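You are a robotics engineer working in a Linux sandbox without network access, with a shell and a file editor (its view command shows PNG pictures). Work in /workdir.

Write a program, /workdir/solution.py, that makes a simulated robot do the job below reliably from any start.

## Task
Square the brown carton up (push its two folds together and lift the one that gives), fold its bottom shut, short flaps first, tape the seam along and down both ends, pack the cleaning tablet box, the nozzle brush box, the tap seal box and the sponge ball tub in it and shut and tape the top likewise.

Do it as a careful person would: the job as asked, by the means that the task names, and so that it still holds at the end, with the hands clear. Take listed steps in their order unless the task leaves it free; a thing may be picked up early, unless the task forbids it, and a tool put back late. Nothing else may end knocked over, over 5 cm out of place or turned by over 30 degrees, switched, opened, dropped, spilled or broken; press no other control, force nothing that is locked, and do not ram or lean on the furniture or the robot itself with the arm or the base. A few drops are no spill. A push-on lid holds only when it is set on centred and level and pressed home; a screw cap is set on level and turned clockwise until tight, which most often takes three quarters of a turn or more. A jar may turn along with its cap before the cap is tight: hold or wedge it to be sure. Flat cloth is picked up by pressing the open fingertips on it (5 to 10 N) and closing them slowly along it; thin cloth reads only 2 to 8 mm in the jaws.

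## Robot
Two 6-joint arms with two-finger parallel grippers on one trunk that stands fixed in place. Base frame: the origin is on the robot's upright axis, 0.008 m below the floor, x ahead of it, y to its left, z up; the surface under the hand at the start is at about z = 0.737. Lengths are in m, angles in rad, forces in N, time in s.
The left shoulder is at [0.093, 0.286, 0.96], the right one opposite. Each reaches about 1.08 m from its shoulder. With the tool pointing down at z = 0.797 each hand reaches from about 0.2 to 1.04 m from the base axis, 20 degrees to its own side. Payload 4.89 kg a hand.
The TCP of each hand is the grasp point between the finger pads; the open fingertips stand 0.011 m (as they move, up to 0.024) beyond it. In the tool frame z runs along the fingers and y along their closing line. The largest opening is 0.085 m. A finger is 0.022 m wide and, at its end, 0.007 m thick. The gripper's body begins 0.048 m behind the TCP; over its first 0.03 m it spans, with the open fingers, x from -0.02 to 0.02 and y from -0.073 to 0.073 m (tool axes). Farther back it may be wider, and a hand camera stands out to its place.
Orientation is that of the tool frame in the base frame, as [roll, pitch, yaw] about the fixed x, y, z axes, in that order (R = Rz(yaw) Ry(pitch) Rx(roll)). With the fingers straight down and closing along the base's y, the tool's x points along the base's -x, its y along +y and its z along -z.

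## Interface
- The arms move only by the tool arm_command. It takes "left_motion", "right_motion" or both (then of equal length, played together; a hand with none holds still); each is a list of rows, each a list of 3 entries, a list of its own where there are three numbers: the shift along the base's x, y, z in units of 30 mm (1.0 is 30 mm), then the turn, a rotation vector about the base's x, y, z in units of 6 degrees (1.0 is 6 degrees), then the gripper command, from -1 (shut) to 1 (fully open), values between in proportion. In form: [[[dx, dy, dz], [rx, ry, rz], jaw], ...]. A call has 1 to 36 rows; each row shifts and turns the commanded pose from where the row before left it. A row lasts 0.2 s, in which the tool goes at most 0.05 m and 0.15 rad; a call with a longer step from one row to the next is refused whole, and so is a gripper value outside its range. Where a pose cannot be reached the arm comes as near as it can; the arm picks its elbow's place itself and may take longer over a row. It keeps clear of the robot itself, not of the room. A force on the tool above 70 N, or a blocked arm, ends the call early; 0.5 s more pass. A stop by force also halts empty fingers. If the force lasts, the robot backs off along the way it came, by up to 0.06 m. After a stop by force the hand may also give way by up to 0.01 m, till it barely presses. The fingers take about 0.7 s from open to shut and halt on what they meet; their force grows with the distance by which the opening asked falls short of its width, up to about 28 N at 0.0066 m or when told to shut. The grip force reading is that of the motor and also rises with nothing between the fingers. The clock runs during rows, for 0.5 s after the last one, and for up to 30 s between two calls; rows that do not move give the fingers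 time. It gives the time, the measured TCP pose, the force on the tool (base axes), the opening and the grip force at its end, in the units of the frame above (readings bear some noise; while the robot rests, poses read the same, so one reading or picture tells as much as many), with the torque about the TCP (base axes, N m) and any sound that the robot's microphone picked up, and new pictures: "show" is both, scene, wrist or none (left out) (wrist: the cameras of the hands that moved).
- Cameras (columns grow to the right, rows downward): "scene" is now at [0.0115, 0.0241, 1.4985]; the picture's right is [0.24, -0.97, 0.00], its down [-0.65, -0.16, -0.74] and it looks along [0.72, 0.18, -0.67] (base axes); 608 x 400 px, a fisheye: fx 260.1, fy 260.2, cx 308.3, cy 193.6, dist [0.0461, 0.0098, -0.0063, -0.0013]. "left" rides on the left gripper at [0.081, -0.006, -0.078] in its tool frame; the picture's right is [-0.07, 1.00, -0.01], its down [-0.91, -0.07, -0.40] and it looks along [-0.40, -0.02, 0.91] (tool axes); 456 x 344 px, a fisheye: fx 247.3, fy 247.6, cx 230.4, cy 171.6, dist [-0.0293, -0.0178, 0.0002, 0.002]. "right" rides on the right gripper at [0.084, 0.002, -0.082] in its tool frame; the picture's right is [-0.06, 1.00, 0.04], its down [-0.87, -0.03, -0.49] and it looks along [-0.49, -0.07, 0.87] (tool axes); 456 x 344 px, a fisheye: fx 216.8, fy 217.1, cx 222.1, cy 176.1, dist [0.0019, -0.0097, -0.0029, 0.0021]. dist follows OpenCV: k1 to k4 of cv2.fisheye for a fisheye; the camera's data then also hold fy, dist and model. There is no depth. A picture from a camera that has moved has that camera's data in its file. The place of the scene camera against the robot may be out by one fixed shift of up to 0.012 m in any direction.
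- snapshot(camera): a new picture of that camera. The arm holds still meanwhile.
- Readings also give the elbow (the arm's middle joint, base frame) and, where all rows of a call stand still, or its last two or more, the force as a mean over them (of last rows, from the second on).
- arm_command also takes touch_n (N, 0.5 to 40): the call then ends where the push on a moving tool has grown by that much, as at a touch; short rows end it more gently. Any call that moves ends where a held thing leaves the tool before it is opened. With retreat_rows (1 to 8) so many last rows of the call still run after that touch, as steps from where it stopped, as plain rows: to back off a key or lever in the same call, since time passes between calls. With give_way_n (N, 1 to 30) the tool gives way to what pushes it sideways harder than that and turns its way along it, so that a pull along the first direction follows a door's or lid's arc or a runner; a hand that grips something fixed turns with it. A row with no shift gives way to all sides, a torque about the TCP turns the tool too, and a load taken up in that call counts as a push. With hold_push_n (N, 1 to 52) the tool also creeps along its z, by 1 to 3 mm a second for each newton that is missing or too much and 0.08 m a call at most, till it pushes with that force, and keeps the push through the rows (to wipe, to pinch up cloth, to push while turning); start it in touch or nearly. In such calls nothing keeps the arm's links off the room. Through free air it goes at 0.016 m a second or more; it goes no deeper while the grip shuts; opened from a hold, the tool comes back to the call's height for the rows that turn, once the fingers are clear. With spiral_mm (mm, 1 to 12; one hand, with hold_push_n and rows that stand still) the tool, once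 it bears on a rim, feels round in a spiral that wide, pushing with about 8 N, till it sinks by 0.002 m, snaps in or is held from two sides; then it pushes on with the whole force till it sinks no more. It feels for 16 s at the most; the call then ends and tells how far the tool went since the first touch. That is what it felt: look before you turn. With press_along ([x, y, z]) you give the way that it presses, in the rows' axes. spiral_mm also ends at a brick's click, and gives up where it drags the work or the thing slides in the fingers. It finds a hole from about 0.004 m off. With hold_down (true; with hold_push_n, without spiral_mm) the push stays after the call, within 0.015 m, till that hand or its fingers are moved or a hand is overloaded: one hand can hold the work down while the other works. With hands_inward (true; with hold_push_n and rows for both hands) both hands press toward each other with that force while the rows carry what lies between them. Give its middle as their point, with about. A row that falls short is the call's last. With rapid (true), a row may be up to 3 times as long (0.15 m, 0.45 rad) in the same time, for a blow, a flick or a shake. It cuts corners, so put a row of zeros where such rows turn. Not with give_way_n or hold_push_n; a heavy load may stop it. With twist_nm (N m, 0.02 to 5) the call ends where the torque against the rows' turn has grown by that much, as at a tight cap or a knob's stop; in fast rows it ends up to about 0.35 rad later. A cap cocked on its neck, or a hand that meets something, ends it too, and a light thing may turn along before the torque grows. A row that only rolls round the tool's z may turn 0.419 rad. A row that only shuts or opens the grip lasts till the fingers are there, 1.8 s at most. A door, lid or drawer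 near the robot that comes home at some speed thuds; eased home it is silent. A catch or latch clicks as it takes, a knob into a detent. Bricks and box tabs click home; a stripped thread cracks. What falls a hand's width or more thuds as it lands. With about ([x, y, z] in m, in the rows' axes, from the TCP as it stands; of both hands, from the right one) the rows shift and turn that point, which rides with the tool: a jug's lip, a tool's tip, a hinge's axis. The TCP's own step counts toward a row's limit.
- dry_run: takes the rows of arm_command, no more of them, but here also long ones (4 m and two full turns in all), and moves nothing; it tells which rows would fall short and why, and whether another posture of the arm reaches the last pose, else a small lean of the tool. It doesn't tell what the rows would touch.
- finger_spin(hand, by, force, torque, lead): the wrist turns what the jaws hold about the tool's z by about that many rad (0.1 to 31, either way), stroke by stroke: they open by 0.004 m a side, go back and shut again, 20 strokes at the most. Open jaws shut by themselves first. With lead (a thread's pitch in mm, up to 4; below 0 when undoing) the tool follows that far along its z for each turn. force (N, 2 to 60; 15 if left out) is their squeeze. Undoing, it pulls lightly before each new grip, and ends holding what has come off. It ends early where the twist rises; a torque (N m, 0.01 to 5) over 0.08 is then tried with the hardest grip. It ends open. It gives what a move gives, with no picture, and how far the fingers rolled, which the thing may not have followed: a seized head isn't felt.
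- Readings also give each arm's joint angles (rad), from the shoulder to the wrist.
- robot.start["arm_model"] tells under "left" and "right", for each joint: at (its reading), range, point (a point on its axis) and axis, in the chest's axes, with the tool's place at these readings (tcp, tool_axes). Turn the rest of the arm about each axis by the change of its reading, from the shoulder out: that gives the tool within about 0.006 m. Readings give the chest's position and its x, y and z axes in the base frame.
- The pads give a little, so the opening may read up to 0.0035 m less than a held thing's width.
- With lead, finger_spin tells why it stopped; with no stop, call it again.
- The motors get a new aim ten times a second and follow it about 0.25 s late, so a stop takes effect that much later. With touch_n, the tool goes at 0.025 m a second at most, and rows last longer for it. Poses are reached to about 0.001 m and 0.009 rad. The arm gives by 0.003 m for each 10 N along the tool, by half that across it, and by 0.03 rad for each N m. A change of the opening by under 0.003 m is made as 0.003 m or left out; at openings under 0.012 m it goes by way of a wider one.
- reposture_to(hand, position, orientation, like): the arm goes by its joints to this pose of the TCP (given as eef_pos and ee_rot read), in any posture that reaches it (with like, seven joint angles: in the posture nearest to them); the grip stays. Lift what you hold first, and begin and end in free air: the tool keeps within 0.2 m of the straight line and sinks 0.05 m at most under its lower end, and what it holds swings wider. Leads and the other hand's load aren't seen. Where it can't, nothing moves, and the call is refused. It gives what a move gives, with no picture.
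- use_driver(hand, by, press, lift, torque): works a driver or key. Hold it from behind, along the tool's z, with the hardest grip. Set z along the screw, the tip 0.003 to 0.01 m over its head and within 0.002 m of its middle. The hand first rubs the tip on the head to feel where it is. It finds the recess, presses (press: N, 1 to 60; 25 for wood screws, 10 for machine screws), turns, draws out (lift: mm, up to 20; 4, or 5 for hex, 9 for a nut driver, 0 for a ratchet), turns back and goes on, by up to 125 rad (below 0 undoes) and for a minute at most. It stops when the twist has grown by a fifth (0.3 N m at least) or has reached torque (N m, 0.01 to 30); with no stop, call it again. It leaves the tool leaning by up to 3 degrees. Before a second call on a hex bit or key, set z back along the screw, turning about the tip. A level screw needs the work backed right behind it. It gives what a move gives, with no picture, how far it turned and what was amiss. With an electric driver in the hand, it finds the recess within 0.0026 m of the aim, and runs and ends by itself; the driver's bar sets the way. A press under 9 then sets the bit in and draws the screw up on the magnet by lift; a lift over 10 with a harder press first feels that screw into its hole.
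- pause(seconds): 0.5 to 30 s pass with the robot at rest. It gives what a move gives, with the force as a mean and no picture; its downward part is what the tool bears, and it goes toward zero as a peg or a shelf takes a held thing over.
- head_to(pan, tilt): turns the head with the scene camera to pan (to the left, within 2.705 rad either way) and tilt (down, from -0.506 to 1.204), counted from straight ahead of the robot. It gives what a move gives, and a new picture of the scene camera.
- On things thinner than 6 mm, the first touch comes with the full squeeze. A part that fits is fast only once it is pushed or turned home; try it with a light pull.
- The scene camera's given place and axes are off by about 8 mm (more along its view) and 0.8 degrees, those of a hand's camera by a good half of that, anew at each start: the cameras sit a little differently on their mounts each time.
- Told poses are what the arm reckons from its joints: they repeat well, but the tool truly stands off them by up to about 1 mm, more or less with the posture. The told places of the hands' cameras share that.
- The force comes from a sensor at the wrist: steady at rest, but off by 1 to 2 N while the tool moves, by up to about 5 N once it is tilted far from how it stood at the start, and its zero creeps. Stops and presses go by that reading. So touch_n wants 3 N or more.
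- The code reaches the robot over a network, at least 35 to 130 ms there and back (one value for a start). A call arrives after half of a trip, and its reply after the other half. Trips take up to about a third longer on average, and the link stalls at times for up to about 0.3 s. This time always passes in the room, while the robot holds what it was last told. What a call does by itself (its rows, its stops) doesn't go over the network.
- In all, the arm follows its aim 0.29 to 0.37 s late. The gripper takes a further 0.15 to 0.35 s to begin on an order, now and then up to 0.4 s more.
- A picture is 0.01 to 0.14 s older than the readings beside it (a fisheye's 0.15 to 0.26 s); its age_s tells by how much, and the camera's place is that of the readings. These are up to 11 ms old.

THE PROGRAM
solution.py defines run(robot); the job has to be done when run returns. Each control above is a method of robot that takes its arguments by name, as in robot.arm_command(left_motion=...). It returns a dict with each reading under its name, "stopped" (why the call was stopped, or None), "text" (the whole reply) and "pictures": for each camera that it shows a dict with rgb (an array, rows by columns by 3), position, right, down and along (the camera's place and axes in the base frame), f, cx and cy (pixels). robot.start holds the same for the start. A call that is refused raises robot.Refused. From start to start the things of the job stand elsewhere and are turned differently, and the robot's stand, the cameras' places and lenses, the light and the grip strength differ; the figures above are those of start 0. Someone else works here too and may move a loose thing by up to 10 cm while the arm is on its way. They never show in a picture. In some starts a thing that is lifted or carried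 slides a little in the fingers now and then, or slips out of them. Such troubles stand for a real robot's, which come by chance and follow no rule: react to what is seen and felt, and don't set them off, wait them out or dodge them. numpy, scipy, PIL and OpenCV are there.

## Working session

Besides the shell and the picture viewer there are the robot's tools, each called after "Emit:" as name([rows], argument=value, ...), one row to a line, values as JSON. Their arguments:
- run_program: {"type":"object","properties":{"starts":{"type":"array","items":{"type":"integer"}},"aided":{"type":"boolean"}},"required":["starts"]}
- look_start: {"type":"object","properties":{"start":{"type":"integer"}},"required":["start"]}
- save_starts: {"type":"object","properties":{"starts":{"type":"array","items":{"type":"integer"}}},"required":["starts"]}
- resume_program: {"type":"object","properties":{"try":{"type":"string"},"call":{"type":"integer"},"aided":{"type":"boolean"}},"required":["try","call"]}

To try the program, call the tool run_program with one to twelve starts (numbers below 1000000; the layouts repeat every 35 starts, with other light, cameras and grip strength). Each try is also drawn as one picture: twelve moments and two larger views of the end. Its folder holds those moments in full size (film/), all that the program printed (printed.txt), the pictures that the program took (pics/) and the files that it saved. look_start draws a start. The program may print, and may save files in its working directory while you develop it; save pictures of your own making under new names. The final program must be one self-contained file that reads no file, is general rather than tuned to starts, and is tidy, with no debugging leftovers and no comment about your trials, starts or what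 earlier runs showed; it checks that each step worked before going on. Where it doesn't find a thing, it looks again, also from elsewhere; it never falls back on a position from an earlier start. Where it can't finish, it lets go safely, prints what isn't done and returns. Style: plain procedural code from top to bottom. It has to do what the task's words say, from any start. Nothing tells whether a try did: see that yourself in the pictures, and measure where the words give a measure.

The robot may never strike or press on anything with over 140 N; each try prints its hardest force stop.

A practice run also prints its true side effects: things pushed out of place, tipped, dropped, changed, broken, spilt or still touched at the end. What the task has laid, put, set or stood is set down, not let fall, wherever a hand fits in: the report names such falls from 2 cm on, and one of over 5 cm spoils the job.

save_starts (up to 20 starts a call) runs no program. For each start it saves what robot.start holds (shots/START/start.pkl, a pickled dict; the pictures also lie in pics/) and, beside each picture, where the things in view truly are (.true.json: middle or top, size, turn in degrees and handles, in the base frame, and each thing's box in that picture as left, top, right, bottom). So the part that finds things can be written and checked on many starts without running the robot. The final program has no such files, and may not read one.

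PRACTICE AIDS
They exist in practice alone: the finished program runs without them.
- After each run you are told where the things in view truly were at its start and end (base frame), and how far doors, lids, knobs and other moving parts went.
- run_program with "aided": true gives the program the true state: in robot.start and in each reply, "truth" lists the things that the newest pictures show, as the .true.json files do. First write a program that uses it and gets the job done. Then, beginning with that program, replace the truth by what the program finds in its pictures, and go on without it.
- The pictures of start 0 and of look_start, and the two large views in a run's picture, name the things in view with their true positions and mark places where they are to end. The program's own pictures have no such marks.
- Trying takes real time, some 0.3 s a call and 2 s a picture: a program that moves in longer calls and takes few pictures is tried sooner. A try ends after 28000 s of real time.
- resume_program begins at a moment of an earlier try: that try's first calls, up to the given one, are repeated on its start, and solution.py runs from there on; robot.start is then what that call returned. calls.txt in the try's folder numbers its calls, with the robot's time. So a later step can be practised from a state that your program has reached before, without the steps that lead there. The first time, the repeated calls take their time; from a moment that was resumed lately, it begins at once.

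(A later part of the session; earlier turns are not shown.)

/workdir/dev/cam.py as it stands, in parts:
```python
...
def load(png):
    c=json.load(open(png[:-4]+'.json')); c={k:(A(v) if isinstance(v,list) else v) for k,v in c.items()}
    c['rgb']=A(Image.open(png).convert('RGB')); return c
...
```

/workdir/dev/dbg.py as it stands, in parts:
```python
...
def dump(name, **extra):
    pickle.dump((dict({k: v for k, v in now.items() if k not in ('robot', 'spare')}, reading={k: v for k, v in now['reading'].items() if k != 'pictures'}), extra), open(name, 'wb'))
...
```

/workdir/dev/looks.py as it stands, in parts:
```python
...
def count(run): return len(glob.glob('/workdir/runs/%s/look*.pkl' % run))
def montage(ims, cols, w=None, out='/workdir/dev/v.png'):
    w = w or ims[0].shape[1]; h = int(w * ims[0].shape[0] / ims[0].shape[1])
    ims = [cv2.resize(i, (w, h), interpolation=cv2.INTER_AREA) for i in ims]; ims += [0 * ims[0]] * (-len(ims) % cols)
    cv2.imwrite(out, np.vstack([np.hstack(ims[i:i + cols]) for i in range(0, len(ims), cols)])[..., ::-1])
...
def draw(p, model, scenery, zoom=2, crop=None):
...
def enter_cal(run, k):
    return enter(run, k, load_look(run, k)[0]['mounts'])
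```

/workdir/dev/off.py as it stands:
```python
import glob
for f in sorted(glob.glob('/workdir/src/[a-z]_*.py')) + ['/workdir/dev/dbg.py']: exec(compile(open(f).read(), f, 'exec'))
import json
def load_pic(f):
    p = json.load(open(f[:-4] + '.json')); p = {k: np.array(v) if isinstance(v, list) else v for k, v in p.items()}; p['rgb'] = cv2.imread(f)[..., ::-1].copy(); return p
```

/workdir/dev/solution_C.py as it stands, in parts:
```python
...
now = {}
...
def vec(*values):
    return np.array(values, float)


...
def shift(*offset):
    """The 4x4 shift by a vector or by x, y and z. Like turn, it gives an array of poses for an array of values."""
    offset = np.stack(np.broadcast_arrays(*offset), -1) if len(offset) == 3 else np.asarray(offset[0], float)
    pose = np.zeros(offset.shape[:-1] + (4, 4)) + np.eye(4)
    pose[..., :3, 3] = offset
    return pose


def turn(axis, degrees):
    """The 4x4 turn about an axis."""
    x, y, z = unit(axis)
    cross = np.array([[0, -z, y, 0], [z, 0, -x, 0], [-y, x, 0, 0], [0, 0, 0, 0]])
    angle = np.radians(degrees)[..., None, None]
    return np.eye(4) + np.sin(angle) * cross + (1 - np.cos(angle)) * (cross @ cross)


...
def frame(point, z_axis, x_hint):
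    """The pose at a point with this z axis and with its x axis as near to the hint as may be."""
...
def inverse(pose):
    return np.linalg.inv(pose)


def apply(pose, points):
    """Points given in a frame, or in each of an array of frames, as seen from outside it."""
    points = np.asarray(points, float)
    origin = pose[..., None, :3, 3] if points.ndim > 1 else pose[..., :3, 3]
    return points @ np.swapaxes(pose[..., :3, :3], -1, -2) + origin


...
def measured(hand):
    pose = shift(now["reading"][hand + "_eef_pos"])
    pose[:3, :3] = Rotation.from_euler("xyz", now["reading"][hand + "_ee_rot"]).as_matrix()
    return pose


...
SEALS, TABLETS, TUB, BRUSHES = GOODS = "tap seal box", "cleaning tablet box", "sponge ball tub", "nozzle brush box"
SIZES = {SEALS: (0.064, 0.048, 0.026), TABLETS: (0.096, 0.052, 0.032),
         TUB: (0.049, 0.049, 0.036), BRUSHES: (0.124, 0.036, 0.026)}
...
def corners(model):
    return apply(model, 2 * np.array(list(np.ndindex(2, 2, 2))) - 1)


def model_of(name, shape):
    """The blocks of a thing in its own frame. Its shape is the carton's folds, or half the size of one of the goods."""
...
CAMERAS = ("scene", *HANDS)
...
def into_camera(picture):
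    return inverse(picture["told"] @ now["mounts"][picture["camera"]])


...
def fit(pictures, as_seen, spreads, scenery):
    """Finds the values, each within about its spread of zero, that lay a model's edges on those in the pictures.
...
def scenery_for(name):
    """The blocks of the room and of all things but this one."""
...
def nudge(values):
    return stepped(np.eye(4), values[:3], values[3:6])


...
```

```bash
cd /workdir && cat src/a_core.py | sed -n 1,400p | grep -v '^$' | awk 'length<130' | sed -n 1,260p
```

```text
import math
from contextlib import contextmanager
import cv2
import numpy as np
from scipy.ndimage import distance_transform_edt
from scipy.spatial.transform import Rotation
HANDS = ("left", "right")
SIDE = {"left": -1, "right": 1}
X, Y, Z = np.eye(3)
DOWN = np.diag([1.0, -1, -1, 1])
OPEN = 0.085
FINGERTIPS = np.array([0.011, 0.007])  # Half the width and half the thickness of the shut fingers' end.
# What the program knows as it goes: the robot, its last readings and aims, and the things found.
now = {}
chance = np.random.default_rng(0)
# ---------------------------------------------------------------- geometry
def vec(*values):
    return np.array(values, float)
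def unit(v):
    return np.asarray(v, float) / np.linalg.norm(v, axis=-1, keepdims=True)
def shift(*offset):
    """The 4x4 shift by a vector or by x, y and z. Like turn, it gives an array of poses for an array of values."""
    offset = np.stack(np.broadcast_arrays(*offset), -1) if len(offset) == 3 else np.asarray(offset[0], float)
    pose = np.zeros(offset.shape[:-1] + (4, 4)) + np.eye(4)
    pose[..., :3, 3] = offset
    return pose
def turn(axis, degrees):
    """The 4x4 turn about an axis."""
    x, y, z = unit(axis)
    cross = np.array([[0, -z, y, 0], [z, 0, -x, 0], [-y, x, 0, 0], [0, 0, 0, 0]])
    angle = np.radians(degrees)[..., None, None]
    return np.eye(4) + np.sin(angle) * cross + (1 - np.cos(angle)) * (cross @ cross)
def sin(degrees):
    return np.sin(np.radians(degrees))
def cos(degrees):
    return np.cos(np.radians(degrees))
def frame(point, z_axis, x_hint):
    """The pose at a point with this z axis and with its x axis as near to the hint as may be."""
    z = unit(z_axis)
    x = unit(x_hint - z * np.dot(x_hint, z))
    pose = shift(point)
    pose[:3, :3] = np.column_stack([x, np.cross(z, x), z])
    return pose
def inverse(pose):
    return np.linalg.inv(pose)
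def apply(pose, points):
    """Points given in a frame, or in each of an array of frames, as seen from outside it."""
    points = np.asarray(points, float)
    origin = pose[..., None, :3, 3] if points.ndim > 1 else pose[..., :3, 3]
    return points @ np.swapaxes(pose[..., :3, :3], -1, -2) + origin
def heading(direction):
    return math.degrees(math.atan2(direction[1], direction[0]))
def wrap(degrees, period=360):
    return (degrees + period / 2) % period - period / 2
def step_between(a, b):
    """The shift and the rotation vector, in base axes, from one pose to another."""
    return b[:3, 3] - a[:3, 3], Rotation.from_matrix(b[:3, :3] @ a[:3, :3].T).as_rotvec()
def stepped(pose, offset, rotation):
    moved = shift(pose[:3, 3] + offset)
    moved[:3, :3] = Rotation.from_rotvec(rotation).as_matrix() @ pose[:3, :3]
    return moved
def blend(a, b, share):
    offset, rotation = step_between(a, b)
    return stepped(a, offset * share, rotation * share)
# ---------------------------------------------------------------- arm model
# The right arm is the mirror image of the left one, so both are worked out as a left arm.
ARM_FOOT = vec(0.06, 0.42, 0.9602)
UPPER_ARM, FOREARM, WRIST_ASIDE, WRIST_AHEAD, WRIST_TO_TCP = 0.425, 0.392, 0.134, 0.1, 0.242
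JOINT_LOW = vec(-2.967, -1.658, 0.035, -1.152, 0.15, -3.054)
JOINT_HIGH = vec(2.967, 1.955, 2.72, 4.765, 2.65, 3.054)
def mirror_of(hand):
    return vec(1, 1 if hand == "left" else -1, 1)
def solve_joints(hand, poses):
    """Joint angles (elbow up) for an array of tool poses, and how much reach is left at each."""
    m = mirror_of(hand)
    axes = poses[:, :3, :3] * m[:, None] * m
    centre = poses[:, :3, 3] * m - WRIST_TO_TCP * axes[:, :, 2] - ARM_FOOT
    radius = np.hypot(centre[:, 0], centre[:, 1])
    aside = np.arcsin(np.minimum(WRIST_ASIDE / radius, 1))
    swing = np.arctan2(centre[:, 1], centre[:, 0]) + aside
    c, s = np.cos(swing)[:, None], np.sin(swing)[:, None]
    axes = axes * vec(-1, 1, -1)
    ahead, left, up = c * axes[:, 0] + s * axes[:, 1], c * axes[:, 1] - s * axes[:, 0], axes[:, 2]
    pitch = np.arctan2(ahead[:, 2], up[:, 2])
    out = radius * np.cos(aside) - WRIST_AHEAD * np.cos(pitch)
    high = centre[:, 2] + WRIST_AHEAD * np.sin(pitch)
    span = np.hypot(out, high)
    elbow = np.arccos(np.clip((span ** 2 - UPPER_ARM ** 2 - FOREARM ** 2) / (2 * UPPER_ARM * FOREARM), -1, 1))
    lift = np.arctan2(out, high) - np.arctan2(FOREARM * np.sin(elbow), UPPER_ARM + FOREARM * np.cos(elbow))
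    joints = np.column_stack([-swing, lift, elbow, (lift + elbow - pitch + 1.33) % (2 * np.pi) - 1.33,
                              np.arccos(np.clip(left[:, 2], -1, 1)), np.arctan2(left[:, 0], left[:, 1])])
    return joints, np.minimum(UPPER_ARM + FOREARM - span, radius - WRIST_ASIDE - 0.02)
def arm_skeleton(joints):
    """Directions and joint places of a left arm, for an array of joint angles."""
    q = joints[:, :, None]
    ahead = np.cos(q[:, 0]) * X - np.sin(q[:, 0]) * Y
    inward = np.cross(ahead, Z)
    elbow = ARM_FOOT + UPPER_ARM * (np.sin(q[:, 1]) * ahead + np.cos(q[:, 1]) * Z)
    slope = q[:, 1] + q[:, 2]
    wrist = elbow + FOREARM * (np.sin(slope) * ahead + np.cos(slope) * Z)
    link = np.cos(slope - q[:, 3]) * ahead - np.sin(slope - q[:, 3]) * Z
    tool = np.cos(q[:, 4]) * inward + np.sin(q[:, 4]) * np.cross(link, inward)
    knuckle = wrist + WRIST_ASIDE * inward
    return inward, link, tool, elbow, wrist, knuckle, knuckle + WRIST_AHEAD * link
def tool_poses(hand, joints):
    _, link, tool, _, _, _, centre = arm_skeleton(joints)
    roll = joints[:, 5:]
    x = np.sin(roll) * np.cross(tool, link) - np.cos(roll) * link
    m = mirror_of(hand)
    poses = np.tile(np.eye(4), (len(joints), 1, 1))
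    poses[:, :3] = np.stack([x * m, np.cross(tool * m, x * m), tool * m, (centre + WRIST_TO_TCP * tool) * m], -1)
    return poses
def arm_balls(hand, joints):
    """Balls that cover the links, for an array of joint angles: their middles and their radii."""
    inward, link, tool, elbow, wrist, knuckle, centre = arm_skeleton(joints)
    shoulder, upper_arm = ARM_FOOT + 0.145 * inward, elbow - ARM_FOOT
    rods = [(shoulder + 0.14 * upper_arm, shoulder + 0.83 * upper_arm, 0.063, 6),
            (shoulder + 0.015 * inward, shoulder + 0.95 * upper_arm + 0.015 * inward, 0.08, 2),
            (elbow - 0.005 * inward, elbow + 0.09 * inward, 0.06, 3),
            (elbow + 0.007 * inward, 0.1 * elbow + 0.9 * wrist + 0.007 * inward, 0.046, 10),
            (wrist - 0.01 * inward, wrist, 0.063, 1),
            (wrist - 0.028 * inward, knuckle, 0.045, 5),
            (knuckle - 0.02 * link, centre, 0.043, 4),
            (centre - 0.025 * tool, centre + 0.13 * tool, 0.043, 5)]
    middles = [a + (b - a) * share for a, b, _, count in rods for share in np.linspace(0, 1, count)]
    radii = [radius for _, _, radius, count in rods for _ in range(count)]
    return np.stack(middles, 1) * mirror_of(hand), np.array(radii)
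def box_distance(points, pose, low, high):
    """Signed distance from points to a box that spans low..high in the given frame."""
    x, y, z = np.moveaxis(np.abs(apply(inverse(pose @ shift((high + low) / 2)), points)) - (high - low) / 2, -1, 0)
    outside = np.sqrt(np.maximum(x, 0) ** 2 + np.maximum(y, 0) ** 2 + np.maximum(z, 0) ** 2)
    return outside + np.minimum(np.maximum(np.maximum(x, y), z), 0)
# ---------------------------------------------------------------- moving
def begin(robot):
    now.clear()
    now.update({"robot": robot, "reading": robot.start, "aim": {}, "gap": {}, "load": dict.fromkeys(HANDS),
                "held": None, "things": {}, "left out": (), "packed": {}, "taped": set(),
                "mounts": dict.fromkeys(CAMERAS, np.eye(4)), "doubt": 0.03})
    now["shapes"] = {"carton": vec(2, *[0] * 8), "gun": vec(), "leaflet": vec(),
                     **{name: vec(*SIZES[name]) / 2 for name in GOODS}}
    for hand in HANDS:
        now["aim"][hand] = measured(hand)
        now["gap"][hand] = min(opening(hand), OPEN)
def measured(hand):
    pose = shift(now["reading"][hand + "_eef_pos"])
    pose[:3, :3] = Rotation.from_euler("xyz", now["reading"][hand + "_ee_rot"]).as_matrix()
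    return pose
def aim(hand):
    return now["aim"][hand].copy()
def force(hand):
    return vec(*now["reading"][hand + "_wrist_force"])
def opening(hand):
    return now["reading"][hand + "_gripper_width"]
def squeeze(hand):
    return now["reading"][hand + "_finger_force"]
def joints_of(hand):
    return np.delete(vec(*now["reading"][hand + "_joint angles"]), 2)
def fill_in(starts, routes, stride, swing):
    """Splits the routes of one or both hands into equally many small steps."""
    steps = {hand: [] for hand in routes}
    last = dict(starts)
    for index in range(max(len(route) for route in routes.values())):
        goals = {hand: route[min(index, len(route) - 1)] for hand, route in routes.items()}
        legs = {hand: step_between(last[hand], goals[hand]) for hand in routes}
        length = max(max(np.linalg.norm(offset) / stride, np.linalg.norm(rotation) / swing)
                     for offset, rotation in legs.values())
        count = max(1, math.ceil(length - 1e-6))
        for hand, (offset, rotation) in legs.items():
            steps[hand] += [stepped(last[hand], offset * k / count, rotation * k / count) for k in range(1, count + 1)]
        last.update(goals)
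    return steps
def play(routes, speed=0.2, spin=0.65, **options):
    """Moves the hands through their poses (speed in m/s, spin in rad/s). Returns whether touch_n ended it."""
    steps = fill_in(now["aim"], routes, speed * 0.2, spin * 0.2)
    leader = next(iter(steps))
    for first in range(0, len(steps[leader]), 36):
        motions = {}
        for hand, poses in steps.items():
            rows = motions[hand + "_motion"] = []
            for pose in poses[first:first + 36]:
                offset, rotation = step_between(now["aim"][hand], pose)
                rows.append([(offset / 0.03).tolist(), (np.degrees(rotation) / 6).tolist(),
                             float(2 * now["gap"][hand] / OPEN - 1)])
                now["aim"][hand] = pose
        now["reading"] = now["robot"].arm_command(**motions, **options)
        why = now["reading"]["stopped"] or ("out of reach" if "out of reach" in now["reading"]["text"] else None)
        if why:
            touched = "as much as was asked" in why
            now["aim"].update({hand: measured(hand) for hand in (steps if touched else HANDS)})
            if touched:
                return True
            if "left the tool" not in why or any(now["load"][hand] and f"{hand} hand" in why for hand in HANDS):
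                raise RuntimeError(f"a move was cut short: {why}")
            reached = first + np.abs(np.array(steps[leader][first:first + 36]) - aim(leader)).sum((1, 2)).argmin()
            return play({hand: poses[reached:] for hand, poses in steps.items()}, speed, spin, **options)
    return False
def set_gaps(**gaps):
    """Opens or shuts the jaws to these widths and waits for them."""
    now["gap"].update(gaps)
    play({hand: [aim(hand)] * 3 for hand in gaps})
def feel(hand):
    """The force on the resting hand, as a mean over a moment."""
    now["reading"] = now["robot"].pause(seconds=0.5)
    return force(hand)
def press(hand, direction, newtons, give, free, reach):
    """Edges the hand along a direction till it pushes with that force. Returns how far it went.
    Give is how far hand and work yield for each newton, and free is the force that the hand felt before it touched."""
    gone = 0.0
    for _ in range(8):
        missing = newtons - (free - feel(hand)) @ direction
        if -2 - 0.2 * newtons < missing < 0.2 * newtons:
            return gone
        gone += missing * give
        if abs(gone) > reach:
            break
        play({hand: [shift(missing * give * direction) @ aim(hand)]}, speed=0.03)
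    raise RuntimeError(f"the {hand} hand feels nothing where it should press")
```

```bash
cd /workdir && cat dev/dbg.py | head -90; ls -t dev/*.py | head -12 | tr '\n' ' '; grep -l "look%03d\|look\*" dev/*.py | tr '\n' ' '
```

```text
# ---------------------------------------------------------------- development helpers
import pickle, time, re
np.set_printoptions(precision=4, suppress=True, linewidth=200)
TRUTH = {}
LOG = []
class Spy:
    def __init__(s, r):
        s.r = r; s.start = r.start; s.Refused = r.Refused; s.n = 0; s.note(r.start)
    def note(s, o):
        for t in o.get('truth') or []:
            TRUTH[t['name'].replace('brown carton ', '')] = dict(t, n=s.n)
    def __getattr__(s, k):
        f = getattr(s.r, k)
        def g(**kw):
            o = f(**kw); s.n += 1; s.note(o); now['heard'] = now.get('heard', '') + ''.join(re.findall('heard:.*', o['text']))
            if o.get('stopped') and 'touch_n' not in kw and 'left the tool' not in o['stopped']: print('  [%d] STOP' % s.n, o['stopped'])
            ex = [l for l in o['text'].split('\n') if l and not l.startswith(('clock', 'left_', 'right_', 'chest', 'head', 'left joints', 'right joints', 'taken', 'stops so far', 'stopped', 'hardest'))]
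            ex = [l for l in ex if set(l.replace(',', '').split()) not in ({'heard:', 'rip'}, {'heard:', 'snap'})]
            if ex and VERBOSE: print('  [%d]' % s.n, ex)
            if k == 'pause' and kw['seconds'] > 1 and 'K' in now and 'pictures' in o: st('paused'); snap('scene'); angles()
            return o
        return g
VERBOSE = True
def st(tag='', *hands):
    K = now.get('K', np.eye(4)); R = K[:3, :3]
    f = lambda v, n: ' '.join('%.*f' % (n, x) for x in v)
    print('[%d]' % now['robot'].n, tag, *['%s p(%s) e(%s) F(%s) w%.1f' % (h[0].upper(), f((inverse(K) @ measured(h))[:3, 3] * 1000, 0), f((measured(h)[:3, 3] - aim(h)[:3, 3]) @ R * 1000, 0), f(force(h) @ R, 1), opening(h) * 1000) for h in hands or HANDS])
def snap(*cams):
    for c in cams: o = now['robot'].snapshot(camera=c)
    return o['pictures'][c]
def angles():
    n = now['robot'].n
    print('     ', *['%s%s=%.0f' % (k[0], k.split()[1][0].upper(), t['now']) for k, t in sorted(TRUTH.items(), key=lambda kv: kv[0].split()[::-1]) if 'now' in t and t['n'] == n])
def go(h, *poses, **kw):
    return play({h: list(poses)}, **kw)
_play = play
def play(routes, *a, **kw):
    if 'table' in now:
        steps = fill_in(now['aim'], {h: routes.get(h, [aim(h)]) for h in HANDS}, 0.03, 0.1); B = {}; msg = []
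        for h in HANDS:
            P = np.array(steps[h]); q, left = solve_joints(h, P)
            m, r = B[h] = body_balls(h, P, q, now['gap'][h], now['load'][h])
            if h not in routes: continue
            v = dict(part=(box_distance(m, now['table'], PARTITION_LOW, PARTITION_HIGH) - r).min(), wall=(box_distance(m, *furniture()[2]) - r).min(), body=min((box_distance(m, *b) - r).min() for b in furniture()[3:]), reach=left.min(), lim=np.minimum(q - JOINT_LOW, JOINT_HIGH - q).min() / 10, sing=np.abs(q[:, 4]).min() / 10,
                     tab=(box_distance(m, now['table'], vec(0, 0, -.04), vec(.8, .84, 0)) - r)[:, r > 0.012].min() + 0.01)
            msg += ['%s %s %.3f' % (h, k, x) for k, x in v.items() if x < dict(tab=0, lim=0, reach=0).get(k, .008)]
        d = (np.linalg.norm(B['left'][0][:, :, None] - B['right'][0][:, None], axis=-1) - B['left'][1][:, None] - B['right'][1]).min()
        if d < 0.012: msg.append('arms %.3f' % d)
        if msg and now['robot'].n > 8: print('  [%d] model:' % (now['robot'].n + 1), msg, sys._getframe(1).f_code.co_name, sys._getframe(1).f_lineno)
        if now['robot'].n > 8 and any(('part -' in m or 'wall -' in m or 'arms -' in m) and float(m.split()[-1]) < -.006 for m in msg): raise RuntimeError('model')
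    why = _play(routes, *a, **kw)
    if 'leant' in now['reading']['text'] and STRICT: snap('scene'); raise RuntimeError('stop')
    return why
STRICT = True
def setup(robot, s=None):
    robot = Spy(robot); begin(robot)
    if s is not None:
        t = TABLES[str(s % 35)]; now['table'] = shift(t[:3]) @ turn(Z, math.degrees(t[3]))
    return robot
def flat_frame(s):
    top, yaw = INSIDE[str(s % 35)]
    K = shift(top) @ turn(Z, yaw) @ shift(0, 0.0445, 0); K[2, 3] = now['table'][2, 3]
    return K
def tipped(point, z, xh, gap):
    return frame(vec(*point), z, xh) @ shift(0, 0, -fingertip(gap))
def lean(d, deg):
    return -Z * math.cos(math.radians(deg)) - unit(d) * math.sin(math.radians(deg))
TABLES = {'0': [0.3971, -0.1174, 0.737, -0.574], '1': [0.1795, -0.1913, 0.732, -0.7181], '2': [0.2553, -0.1841, 0.723, -0.5247], '3': [0.3803, -0.1112, 0.723, -0.5769], '4': [0.2602, -0.2275, 0.723, -0.7255], '5': [0.2716, -0.1065, 0.737, -0.1473], '6': [0.2298, -0.1985, 0.725, -0.9491], '7': [0.2277, -0.2143, 0.724, -0.8893], '8': [0.2347, -0.1251, 0.734, -0.753], '9': [0.1938, -0.213, 0.737, -0.763], '10': [0.286, -0.0743, 0.739, -0.0461], '11': [0.2152, -0.1882, 0.723, -0.9996], '12': [0.3216, -0.1723, 0.734, -0.6546], '13': [0.2105, -0.2098, 0.727, -1.0269], '14': [0.2708, -0.2571, 0.74, -0.7073], '15': [0.2171, -0.1781, 0.724, -0.8871], '16': [0.2946, -0.2062, 0.731, -0.8476], '17': [0.1966, -0.2346, 0.728, -0.9862], '18': [0.1642, -0.2398, 0.74, -0.9989], '19': [0.1874, -0.1153, 0.731, -0.728], '20': [0.2144, -0.2405, 0.725, -0.9378], '21': [0.2177, -0.1769, 0.724, -0.8218], '22': [0.2377, -0.3778, 0.728, -0.5292], '23': [0.2472, -0.2716, 0.723, -0.7588], '24': [0.2862, -0.1772, 0.732, -0.6731], '25': [0.2233, -0.2108, 0.728, -0.9422], '26': [0.3267, -0.1929, 0.736, -0.7019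], '27': [0.2134, -0.2583, 0.724, -0.6861], '28': [0.2189, -0.1739, 0.732, -0.8191], '29': [0.2813, -0.0659, 0.726, -0.5448], '30': [0.2963, -0.2706, 0.733, -0.6729], '31': [0.2404, -0.2447, 0.731, -0.73], '32': [0.2506, -0.1781, 0.735, -0.8418], '33': [0.167, -0.163, 0.723, -0.6902], '34': [0.2711, -0.2069, 0.734, -0.5443]}
INSIDE = {'0': ([0.724, 0.173, 0.816], -110.0), '1': ([0.545, 0.128, 0.81], -125.0), '2': ([0.699, 0.149, 0.802], -122.0), '3': ([0.704, 0.207, 0.801], -124.0), '4': ([0.669, 0.006, 0.801], -151.0), '5': ([0.588, 0.356, 0.816], -111.0), '6': ([0.709, -0.024, 0.803], -164.0), '7': ([0.745, -0.065, 0.802], -144.0), '8': ([0.646, 0.09, 0.813], -108.0), '9': ([0.604, 0.047, 0.816], -134.0), '10': ([0.436, 0.393, 0.817], -93.0), '11': ([0.736, -0.106, 0.801], -163.0), '12': ([0.686, 0.042, 0.812], -76.0), '13': ([0.664, -0.068, 0.806], -159.0), '14': ([0.676, 0.048, 0.818], -142.0), '15': ([0.622, 0.045, 0.803], -123.0), '16': ([0.73, 0.002, 0.81], -166.0), '17': ([0.634, -0.158, 0.807], -64.0), '18': ([0.636, -0.143, 0.818], -130.0), '19': ([0.628, 0.194, 0.809], -108.0), '20': ([0.583, -0.052, 0.804], -131.0), '21': ([0.671, 0.03, 0.802], -133.0), '22': ([0.518, -0.078, 0.807], -117.0), '23': ([0.705, -0.044, 0.801], -126.0), '24': ([0.661, 0.12, 0.811], -133.0), '25': ([0.687, -0.034, 0.807], -143.0), '26': ([0.707, 0.083, 0.815], -132.0), '27': ([0.547, -0.086, 0.802], -44.0), '28': ([0.683, 0.03, 0.81], -132.0), '29': ([0.63, 0.285, 0.805], -134.0), '30': ([0.668, 0.016, 0.812], -129.0), '31': ([0.592, -0.001, 0.81], -113.0), '32': ([0.698, 0.077, 0.814], -143.0), '33': ([0.67, 0.084, 0.801], 180.0), '34': ([0.637, 0.14, 0.813], -115.0)}
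GUNS = {'0': ([0.659, -0.168, 0.766], -2.0), '1': ([0.412, -0.263, 0.761], 18.0), '2': ([0.504, -0.163, 0.752], -22.0), '3': ([0.583, -0.136, 0.752], 18.0), '4': ([0.57, -0.328, 0.752], -7.0), '5': ([0.501, 0.025, 0.766], -57.0), '6': ([0.408, -0.291, 0.754], -56.0), '7': ([0.464, -0.308, 0.753], -54.0), '8': ([0.522, -0.249, 0.763], -69.0), '9': ([0.4, -0.286, 0.766], 9.0), '10': ([0.469, 0.046, 0.768], -31.0), '11': ([0.455, -0.377, 0.752], -33.0), '12': ([0.6, -0.266, 0.763], -25.0), '13': ([0.462, -0.371, 0.756], -25.0), '14': ([0.501, -0.317, 0.769], -1.0), '15': ([0.486, -0.338, 0.753], 4.0), '16': ([0.544, -0.27, 0.76], -67.0), '17': ([0.456, -0.294, 0.757], -93.0), '18': ([0.434, -0.408, 0.769], -47.0), '19': ([0.463, -0.197, 0.76], 33.0), '20': ([0.477, -0.411, 0.754], -35.0), '21': ([0.439, -0.276, 0.753], -41.0), '22': ([0.48, -0.425, 0.757], -30.0), '23': ([0.537, -0.362, 0.752], -51.0), '24': ([0.477, -0.25, 0.761], 11.0), '25': ([0.408, -0.338, 0.757], -54.0), '26': ([0.532, -0.207, 0.765], -34.0), '27': ([0.472, -0.358, 0.753], -50.0), '28': ([0.483, -0.264, 0.761], -17.0), '29': ([0.546, -0.096, 0.755], -16.0), '30': ([0.488, -0.347, 0.762], 20.0), '31': ([0.497, -0.314, 0.76], -41.0), '32': ([0.475, -0.269, 0.764], -6.0), '33': ([0.378, -0.204, 0.752], -5.0), '34': ([0.546, -0.235, 0.763], 17.0)}
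def true_K():
    """Carton frame (origin on the outer face of the front wall) from the newest truth."""
    n = max(t['n'] for t in TRUTH.values()); T = {k: t for k, t in TRUTH.items() if t['n'] == n and 'pivot' in t}
    th = next((t['now'] if k != 'back wall' else 180 - t['now'] for k, t in T.items() if 'wall' in k), 90)
    c, s = math.cos(math.radians(th)), math.sin(math.radians(th)); d = vec(c, 0, s); o = vec(0, 0, .0035); nr = vec(s, 0, -c)
    M = {'left wall': o - .11 * X + .075 * d - .00175 * nr, 'right wall': o + .11 * X + .075 * d + .00175 * nr, 'back wall': o + .15 * d + .00175 * Z, 'front wall': o / 2}
    a, b = [], []
    for k, t in T.items():
        w = k.split()
        if w[1] == 'wall': a.append(M[k]); b.append(t['centre'])
        else:
            sg = 1 if w[1] == 'top' else -1
            p = M[w[0] + ' wall'] + sg * Y * (.047 if w[0] in ('left', 'right') else .0507)
            ax = np.cross(sg * Y, {'left': nr, 'right': -nr, 'front': Z, 'back': -Z}[w[0]])
            a += [p, p + .1 * ax, p - .1 * ax]; b += [t['pivot'], vec(*t['pivot']) + .1 * vec(*t['axis']), vec(*t['pivot']) - .1 * vec(*t['axis'])]
    a, b = np.array(a), np.array(b)
    K = np.eye(4); K[:3, :3] = Rotation.align_vectors(b - b.mean(0), a - a.mean(0))[0].as_matrix(); K[:3, 3] = b.mean(0) - K[:3, :3] @ a.mean(0)
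    e = np.abs(apply(K, a) - b).max()
    if e > .003: print('true_K resid', e)
dev/held.py dev/solution_C.py dev/t16.py dev/dbg.py dev/t15.py dev/t14.py dev/x52.py dev/t13.py dev/x51.py dev/ends.py dev/solution_B.py dev/x50.py dev/aid.py dev/hy.py dev/looks.py dev/ls.py dev/v10.py dev/v11.py dev/v12.py 
```

```bash
cd /workdir && cat dev/looks.py; cat dev/v12.py | head -30; cat dev/final.sh; nproc
```

```text
exec(open('/workdir/dev/off.py').read())
def load_look(run, k):
    n, x = pickle.load(open('/workdir/runs/%s/look%03d.pkl' % (run, k), 'rb'))
    for p in x['pictures'].values():
        p['rgb'] = cv2.imdecode(p['rgb'], 1)
        for key in ('position', 'right', 'down', 'along'): p[key] = np.array(p[key], float)
    return n, x
def count(run): return len(glob.glob('/workdir/runs/%s/look*.pkl' % run))
def montage(ims, cols, w=None, out='/workdir/dev/v.png'):
    w = w or ims[0].shape[1]; h = int(w * ims[0].shape[0] / ims[0].shape[1])
    ims = [cv2.resize(i, (w, h), interpolation=cv2.INTER_AREA) for i in ims]; ims += [0 * ims[0]] * (-len(ims) % cols)
    cv2.imwrite(out, np.vstack([np.hstack(ims[i:i + cols]) for i in range(0, len(ims), cols)])[..., ::-1])
def label(im, t): im = im.copy(); cv2.putText(im, t, (4, 24), 0, .8, (0, 255, 255), 2); return im
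exec(open('/workdir/dev/aid.py').read().split('def see(name)')[0])
def enter(run, k, mounts=None):
    """Puts now into the state of that look; returns extra, pictures and the true (pose, shape) of the things."""
    n, x = load_look(run, k); now.clear(); now.update(n); upgrade(); now['mounts'] = mounts or dict.fromkeys(CAMERAS, np.eye(4))
    TRUTH.clear(); TRUTH.update(x['truth'])
    class R: n = max([t['n'] for t in TRUTH.values()] + [0])
    now['robot'] = R; T = {k: (P, b[0][1]) for k, (P, b) in true_things().items() if k != 'carton leaflet'}
    try: T['carton'] = true_carton()
    except Exception: pass
    return x, [prepared(c, p) for c, p in x['pictures'].items()], T
def upgrade():
    now.setdefault('doubt', 0)
    if 'shapes' not in now:
        now['shapes'] = {"carton": now['folds'], "gun": vec(), "leaflet": vec(), **{name: vec(*SIZES[name]) / 2 for name in GOODS}}; now['things'].pop('carton leaflet')
        now['shapes'].update({k: now['things'][k][1][0][1] for k in GOODS if k in now['things']})
    now['folds'] = now['shapes']['carton']
def draw(p, model, scenery, zoom=2, crop=None):
    im = cv2.resize(p['rgb'], None, fx=zoom, fy=zoom, interpolation=cv2.INTER_CUBIC); m = into_camera(p) @ model
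    o, s, a, side = outline(m, into_camera(p) @ scenery, .008); k = in_sight(p, (m[o] @ s)[:, :3, 0]); o, s, side = o[k], s[k], side[k]; px = (project(p, (m[o] @ s)[:, :3, 0])[0] + .5) * zoom - .5
    for q, t in zip(px, side): cv2.circle(im, tuple(np.rint(q * 16).astype(int)), 20, (0, 255, 0) if t else (0, 255, 255), -1, cv2.LINE_AA, 4)
    if crop and len(px):
        c = (px.min(0) + px.max(0)) / 2; r = int((px.max(0) - px.min(0)).max() * 1.15) + 10
        im = cv2.resize(cv2.getRectSubPix(im, (r, r), tuple(map(float, c))), (crop, crop), interpolation=cv2.INTER_AREA)
    elif crop: im = cv2.resize(im, (crop, crop))
    return im
def true_mounts(run):
    """Camera corrections from the true places of the carton."""
    import os; f = '/workdir/runs/%s/mounts.pkl' % run
    if not os.path.exists(f):
        P = []
        for k in range(2, min(count(run), 30) + 1):
            x, ps, T = enter(run, k)
            if 'carton' in T and not now['held']: P += [dict(p, m=T['carton'][0] @ model_of('carton', T['carton'][1])) for p in ps]
        M = {}
        for c in CAMERAS:
            v, q = fit([p for p in P if p['camera'] == c], lambda v, p: inverse(p['told'] @ mount_of(v)) @ p['m'], vec(*[.006] * 3, *[.01] * 3) * (1 + (c == 'scene')), room_model(now['table']))
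            M[c] = mount_of(v); print(run, c, (v[:3] * 1000).round(1), np.degrees(v[3:]).round(2), q.round(2))
        pickle.dump(M, open(f, 'wb'))
    return pickle.load(open(f, 'rb'))
sys.path.insert(0, '/workdir/dev'); from lay import truth
def enter_start(s):
    class R: start = pickle.load(open('/workdir/shots/%d/start.pkl' % s, 'rb'))
    begin(R); now['table'] = table_of(s)
    T = {k: (P, b[0][1]) for k, (P, b) in true_things(truth(s % 35)).items() if k != 'carton leaflet'}; T['carton'] = flat_frame(s) @ shift(.075, 0, .0061), vec(2, *[0] * 8)
    return [prepared(c, R.start['pictures'][c]) for c in CAMERAS], T
import os, warnings; warnings.simplefilter('ignore')
def runname(a): return os.path.basename(sorted(glob.glob('/workdir/runs/%s*' % a))[0])
def enter_cal(run, k):
    return enter(run, k, load_look(run, k)[0]['mounts'])
# close views of a hand's camera with the balls drawn
exec(open('/workdir/dev/looks.py').read())
C = []
for run in sorted(os.path.basename(r) for r in glob.glob('/workdir/runs/100*'))[:8]:
    for k in range(12, count(run) + 1):
        n, x = pickle.load(open('/workdir/runs/%s/look%03d.pkl' % (run, k), 'rb')); now.clear(); now.update(n)
        for c, p in x['pictures'].items():
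            p = dict(p, rgb=np.zeros((400, 608, 3) if c == 'scene' else (344, 456, 3)))
            for h in HANDS:
                if h == c: continue
                q = apply(into_camera(p) @ measured(h), vec(-.048, 0, -.097)); px, ok = project(p, q)
                d = unit(apply(inverse(measured(h)), p['position']) - vec(-.048, 0, -.097))
                if ok and unit(q)[2] > .65 and (c == 'scene' or px[1] < 200) and 40 < px[1] < 360: C.append((np.linalg.norm(q), run, k, c, h, d))
ims = []
for ax in (Y, -Y, -X, unit(-X - 2*Z), unit(-X+Y), unit(-X-Y)):
    for dist, run, k, c, h, d in sorted([c for c in C if c[5] @ ax > .85], key=lambda c: c[0] - .7 * c[5] @ ax)[:2]:
        x, ps, T = enter_cal(run, k); p = next(p for p in ps if p['camera'] == c); M = into_camera(p) @ measured(h)
        ctr = apply(M, vec(-.03, 0, -.095)); F = frame((0, 0, 0), ctr, M[:3, 0] if abs(d[0]) < .6 else M[:3, 1]); D = np.linalg.norm(ctr); S = 400; sc = S / .16
        g = np.stack(np.meshgrid((np.arange(S) - S / 2) / sc, (np.arange(S) - S / 2) / sc, [D]), -1)[:, :, 0]
        im = cv2.remap(p['rgb'], project(p, apply(F, g))[0], None, cv2.INTER_CUBIC); im = np.uint8(255 * (im / 255) ** .6)
        for b in hand_balls(opening(h))[10:11]:
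            q = apply(inverse(F) @ M, b[:3]); cv2.circle(im, tuple(np.rint(q[:2] / q[2] * D * sc + S / 2).astype(int)), int(b[3] / q[2] * D * sc), (0, 255, 0), 1, cv2.LINE_AA)
        K = corners(blocks(np.eye(4), vec(-.059, -.021, -.119), vec(-.036, .021, -.077)))[0]; q = apply(inverse(F) @ M, K); q = np.rint(q[:, :2] / q[:, 2:] * D * sc + S / 2).astype(int)
        for a in q: cv2.circle(im, tuple(a), 2, (255, 0, 0), -1)
        ims.append(label(im, '%.2f %s' % (dist, d.round(1))))
montage(ims, 4)
#!/bin/bash
cd /workdir; cat src/[a-z]_*.py | grep -v -e 'now\["spare"\] =' -e 'now\["support"\] =' > solution.py; python3 -m py_compile solution.py; wc -l solution.py
2
```

```bash
cd /workdir && export OMP_NUM_THREADS=1 OPENBLAS_NUM_THREADS=1 && cp -r src dev/bak3 && cat > dev/t17.py <<'E'
exec(open('/workdir/dev/looks.py').read())
import os
f = '/workdir/dev/heldlooks.pkl'
if not os.path.exists(f):
    L = []
    for run in sorted(os.path.basename(r) for r in glob.glob('/workdir/runs/*') if int(os.path.basename(r)[:3]) >= 88):
        for k in range(1, count(run) + 1):
            try: n, x = pickle.load(open('/workdir/runs/%s/look%03d.pkl' % (run, k), 'rb'))
            except Exception: continue
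            if n.get('held') and n['held']['name'] in GOODS and n['held']['hand'] in x['pictures'] and 'mounts' in n: L.append((run, k))
    pickle.dump(L, open(f, 'wb'))
L = pickle.load(open(f, 'rb')); print(len(L)); E = []
def in_hand(v): return shift(*v[:3]) @ turn(Y, v[3])
for run, k in L:
    x, ps, T = enter_cal(run, k); name, hand = now['held']['name'], now['held']['hand']
    if name not in T: continue
    tool = measured(hand); seat = now['load'][hand][0]; model = model_of(name, now['shapes'][name])
    true = apply(inverse(tool), T[name][0][:3, 3]) - seat[:3, 3]
    v, sup = fit([p for p in ps if p['camera'] == hand], lambda v, p: into_camera(p) @ tool @ in_hand(v) @ seat @ model, vec(.008, .001, .008, 8), scenery_for(name))
    got = (in_hand(v) @ seat)[:3, 3] - seat[:3, 3]; E.append((GOODS.index(name), *true * 1000, *(got - true) * 1000, v[3], sup[[0, 2]].min()))
    if np.abs(true).max() > .003 or np.abs(got - true).max() > .003 or abs(v[3]) > 5: print(run, k, name[:6], 'true', (true * 1000).round(1), 'got', (got * 1000).round(1), 'rot %.1f' % v[3], sup.round(2))
E = np.array(E)
for i, g in enumerate(GOODS): e = E[E[:, 0] == i, 1:]; print(g, len(e), 'mean', e.mean(0).round(1), 'sd', e.std(0).round(1), 'minsup', e[:, -1].min().round(2))
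E
timeout 550 python3 dev/t17.py
```

```text
64
095_start10 49 sponge true [-0.4 -0.2 -0.3] got [ 3.3 -0.1 -4.1] rot 0.6 [0.63 0.68 0.62 0.71]
095_start34 52 cleani true [-0.4  0.6  5.2] got [-0.6 -0.4  4.5] rot 0.0 [0.79 0.82 0.81 0.82]
100_start108 59 nozzle true [-2.   0.9  0.4] got [-2.2  0.1  5.9] rot -3.3 [0.7  0.69 0.76 0.74]
100_start200 57 sponge true [-0.9  0.2  1.4] got [ 2.1 -0.1 -0.4] rot 0.3 [0.69 0.68 0.68 0.74]
100_start201 50 sponge true [ 1.4  0.4 -0.9] got [ 3.7  0.2 -4. ] rot 2.4 [0.61 0.63 0.61 0.69]
100_start210 43 sponge true [-0.5 -0.6  0.1] got [ 4.1  0.1 -5.8] rot -0.7 [0.66 0.72 0.66 0.72]
100_start211 44 cleani true [ 0.3 -0.4  3.9] got [0.4 0.  3.8] rot -0.1 [0.84 0.79 0.85 0.85]
100_start211 52 tap se true [0.9 0.2 6.7] got [2.6 0.1 4.8] rot 1.2 [0.62 0.58 0.58 0.59]
100_start211 55 sponge true [0.8 0.7 2.8] got [ 4.2  0.  -2.2] rot -0.2 [0.67 0.67 0.67 0.7 ]
100_start214 55 sponge true [-2.6 -0.9  0.1] got [ 0.4 -0.5 -0.9] rot 0.3 [0.69 0.69 0.7  0.78]
100_start215 57 sponge true [-0.7  0.1  0.1] got [ 2.5 -0.3 -0.7] rot -0.7 [0.69 0.72 0.71 0.77]
100_start216 49 sponge true [-1.8  0.8 -0.4] got [ 1.8  0.3 -3.4] rot 0.1 [0.7  0.7  0.69 0.75]
100_start217 47 sponge true [-1.   0.2 -0.4] got [ 2.3  0.3 -3.3] rot 0.8 [0.67 0.67 0.67 0.72]
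100_start218 45 sponge true [-0.7 -0.5 -0.9] got [ 2.5  0.3 -3.5] rot 0.7 [0.64 0.61 0.65 0.71]
tap seal box 16 mean [ 0.3 -0.  -0.   0.3 -0.  -0.2  0.3  0.7] sd [0.9 0.4 2.  0.8 0.3 0.7 0.7 0. ] minsup 0.58
cleaning tablet box 16 mean [-0.3  0.1  0.5  0.6 -0.1  0.3 -0.1  0.8] sd [1.1 0.4 1.7 0.8 0.6 0.5 0.6 0. ] minsup 0.73
sponge ball tub 16 mean [-0.6  0.1  0.2  2.8 -0.  -2.5  0.2  0.7] sd [1.  0.4 0.9 0.9 0.4 1.4 0.8 0. ] minsup 0.61
nozzle brush box 16 mean [-0.3  0.3  0.1  0.1 -0.2  1.5 -1.   0.7] sd [0.9 0.4 0.9 0.5 0.5 1.3 0.9 0. ] minsup 0.58
```

```bash
cd /workdir && export OMP_NUM_THREADS=1 OPENBLAS_NUM_THREADS=1 && cat > dev/t18.py <<'E'
exec(open('/workdir/dev/looks.py').read())
import json
now['mounts'] = dict.fromkeys(CAMERAS, np.eye(4)); ims = []
for n in (459, 482):
    p = json.load(open('/workdir/runs/109_start290/pics/%d_left.json' % n)); p['rgb'] = cv2.imread('/workdir/runs/109_start290/pics/%d_left.png' % n)[..., ::-1].copy()
    p = dict(p, camera='left', told=frame(p['position'], p['along'], vec(*p['right'])), tones=np.log(cv2.GaussianBlur(p['rgb'] + np.float32(12), (0, 0), .7)), balls=(np.array([[9., 9, 9]]), vec(.01)))
    F = frame(vec(*p['position']) * (X + Y), Z, np.cross(Z, p['right'])); M = []
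    for name, guess, sp in ((SEALS, shift(-.1, 0, 0.962), vec(.01, .005, .01, .02, .1, .03, .0)), (BRUSHES, shift(0, 0, .793), vec(.01, .01, .0, 0, 0, .1, 0))):
        model = model_of(name, vec(*SIZES[name]) / 2)
        v, s = fit([p], lambda v, p: into_camera(p) @ F @ guess @ nudge(v) @ model, sp, np.zeros((0, 4, 4)))
        c = corners(guess @ nudge(v) @ model)[0]; print(n, name, c.min(0).round(4), c.max(0).round(4), np.degrees(v[3:6]).round(1), s.round(2)); M.append(F @ guess @ nudge(v) @ model)
    ims.append(draw(p, np.concatenate(M), np.zeros((0, 4, 4))))
montage(ims, 2, 700)
E
python3 dev/t18.py
```

```text
459 tap seal box [-0.1233 -0.0242  0.954 ] [-0.0586  0.0241  0.9813] [0.  1.1 0.3] [0.57 0.75 0.66 0.57 0.54 0.68 0.  ]
459 nozzle brush box [-0.0599 -0.0195  0.78  ] [0.0645 0.0181 0.806 ] [ 0.   0.  -0.8] [0.53 0.58 0.   0.   0.   0.58 0.  ]
482 tap seal box [-0.1207 -0.0238  0.9465] [-0.0563  0.0246  0.9729] [0.  0.3 0.3] [0.63 0.73 0.67 0.65 0.6  0.7  0.  ]
482 nozzle brush box [-0.0672 -0.0148  0.78  ] [0.0583 0.0264 0.806 ] [ 0.   0.  -2.4] [0.24 0.44 0.   0.   0.   0.34 0.  ]
```

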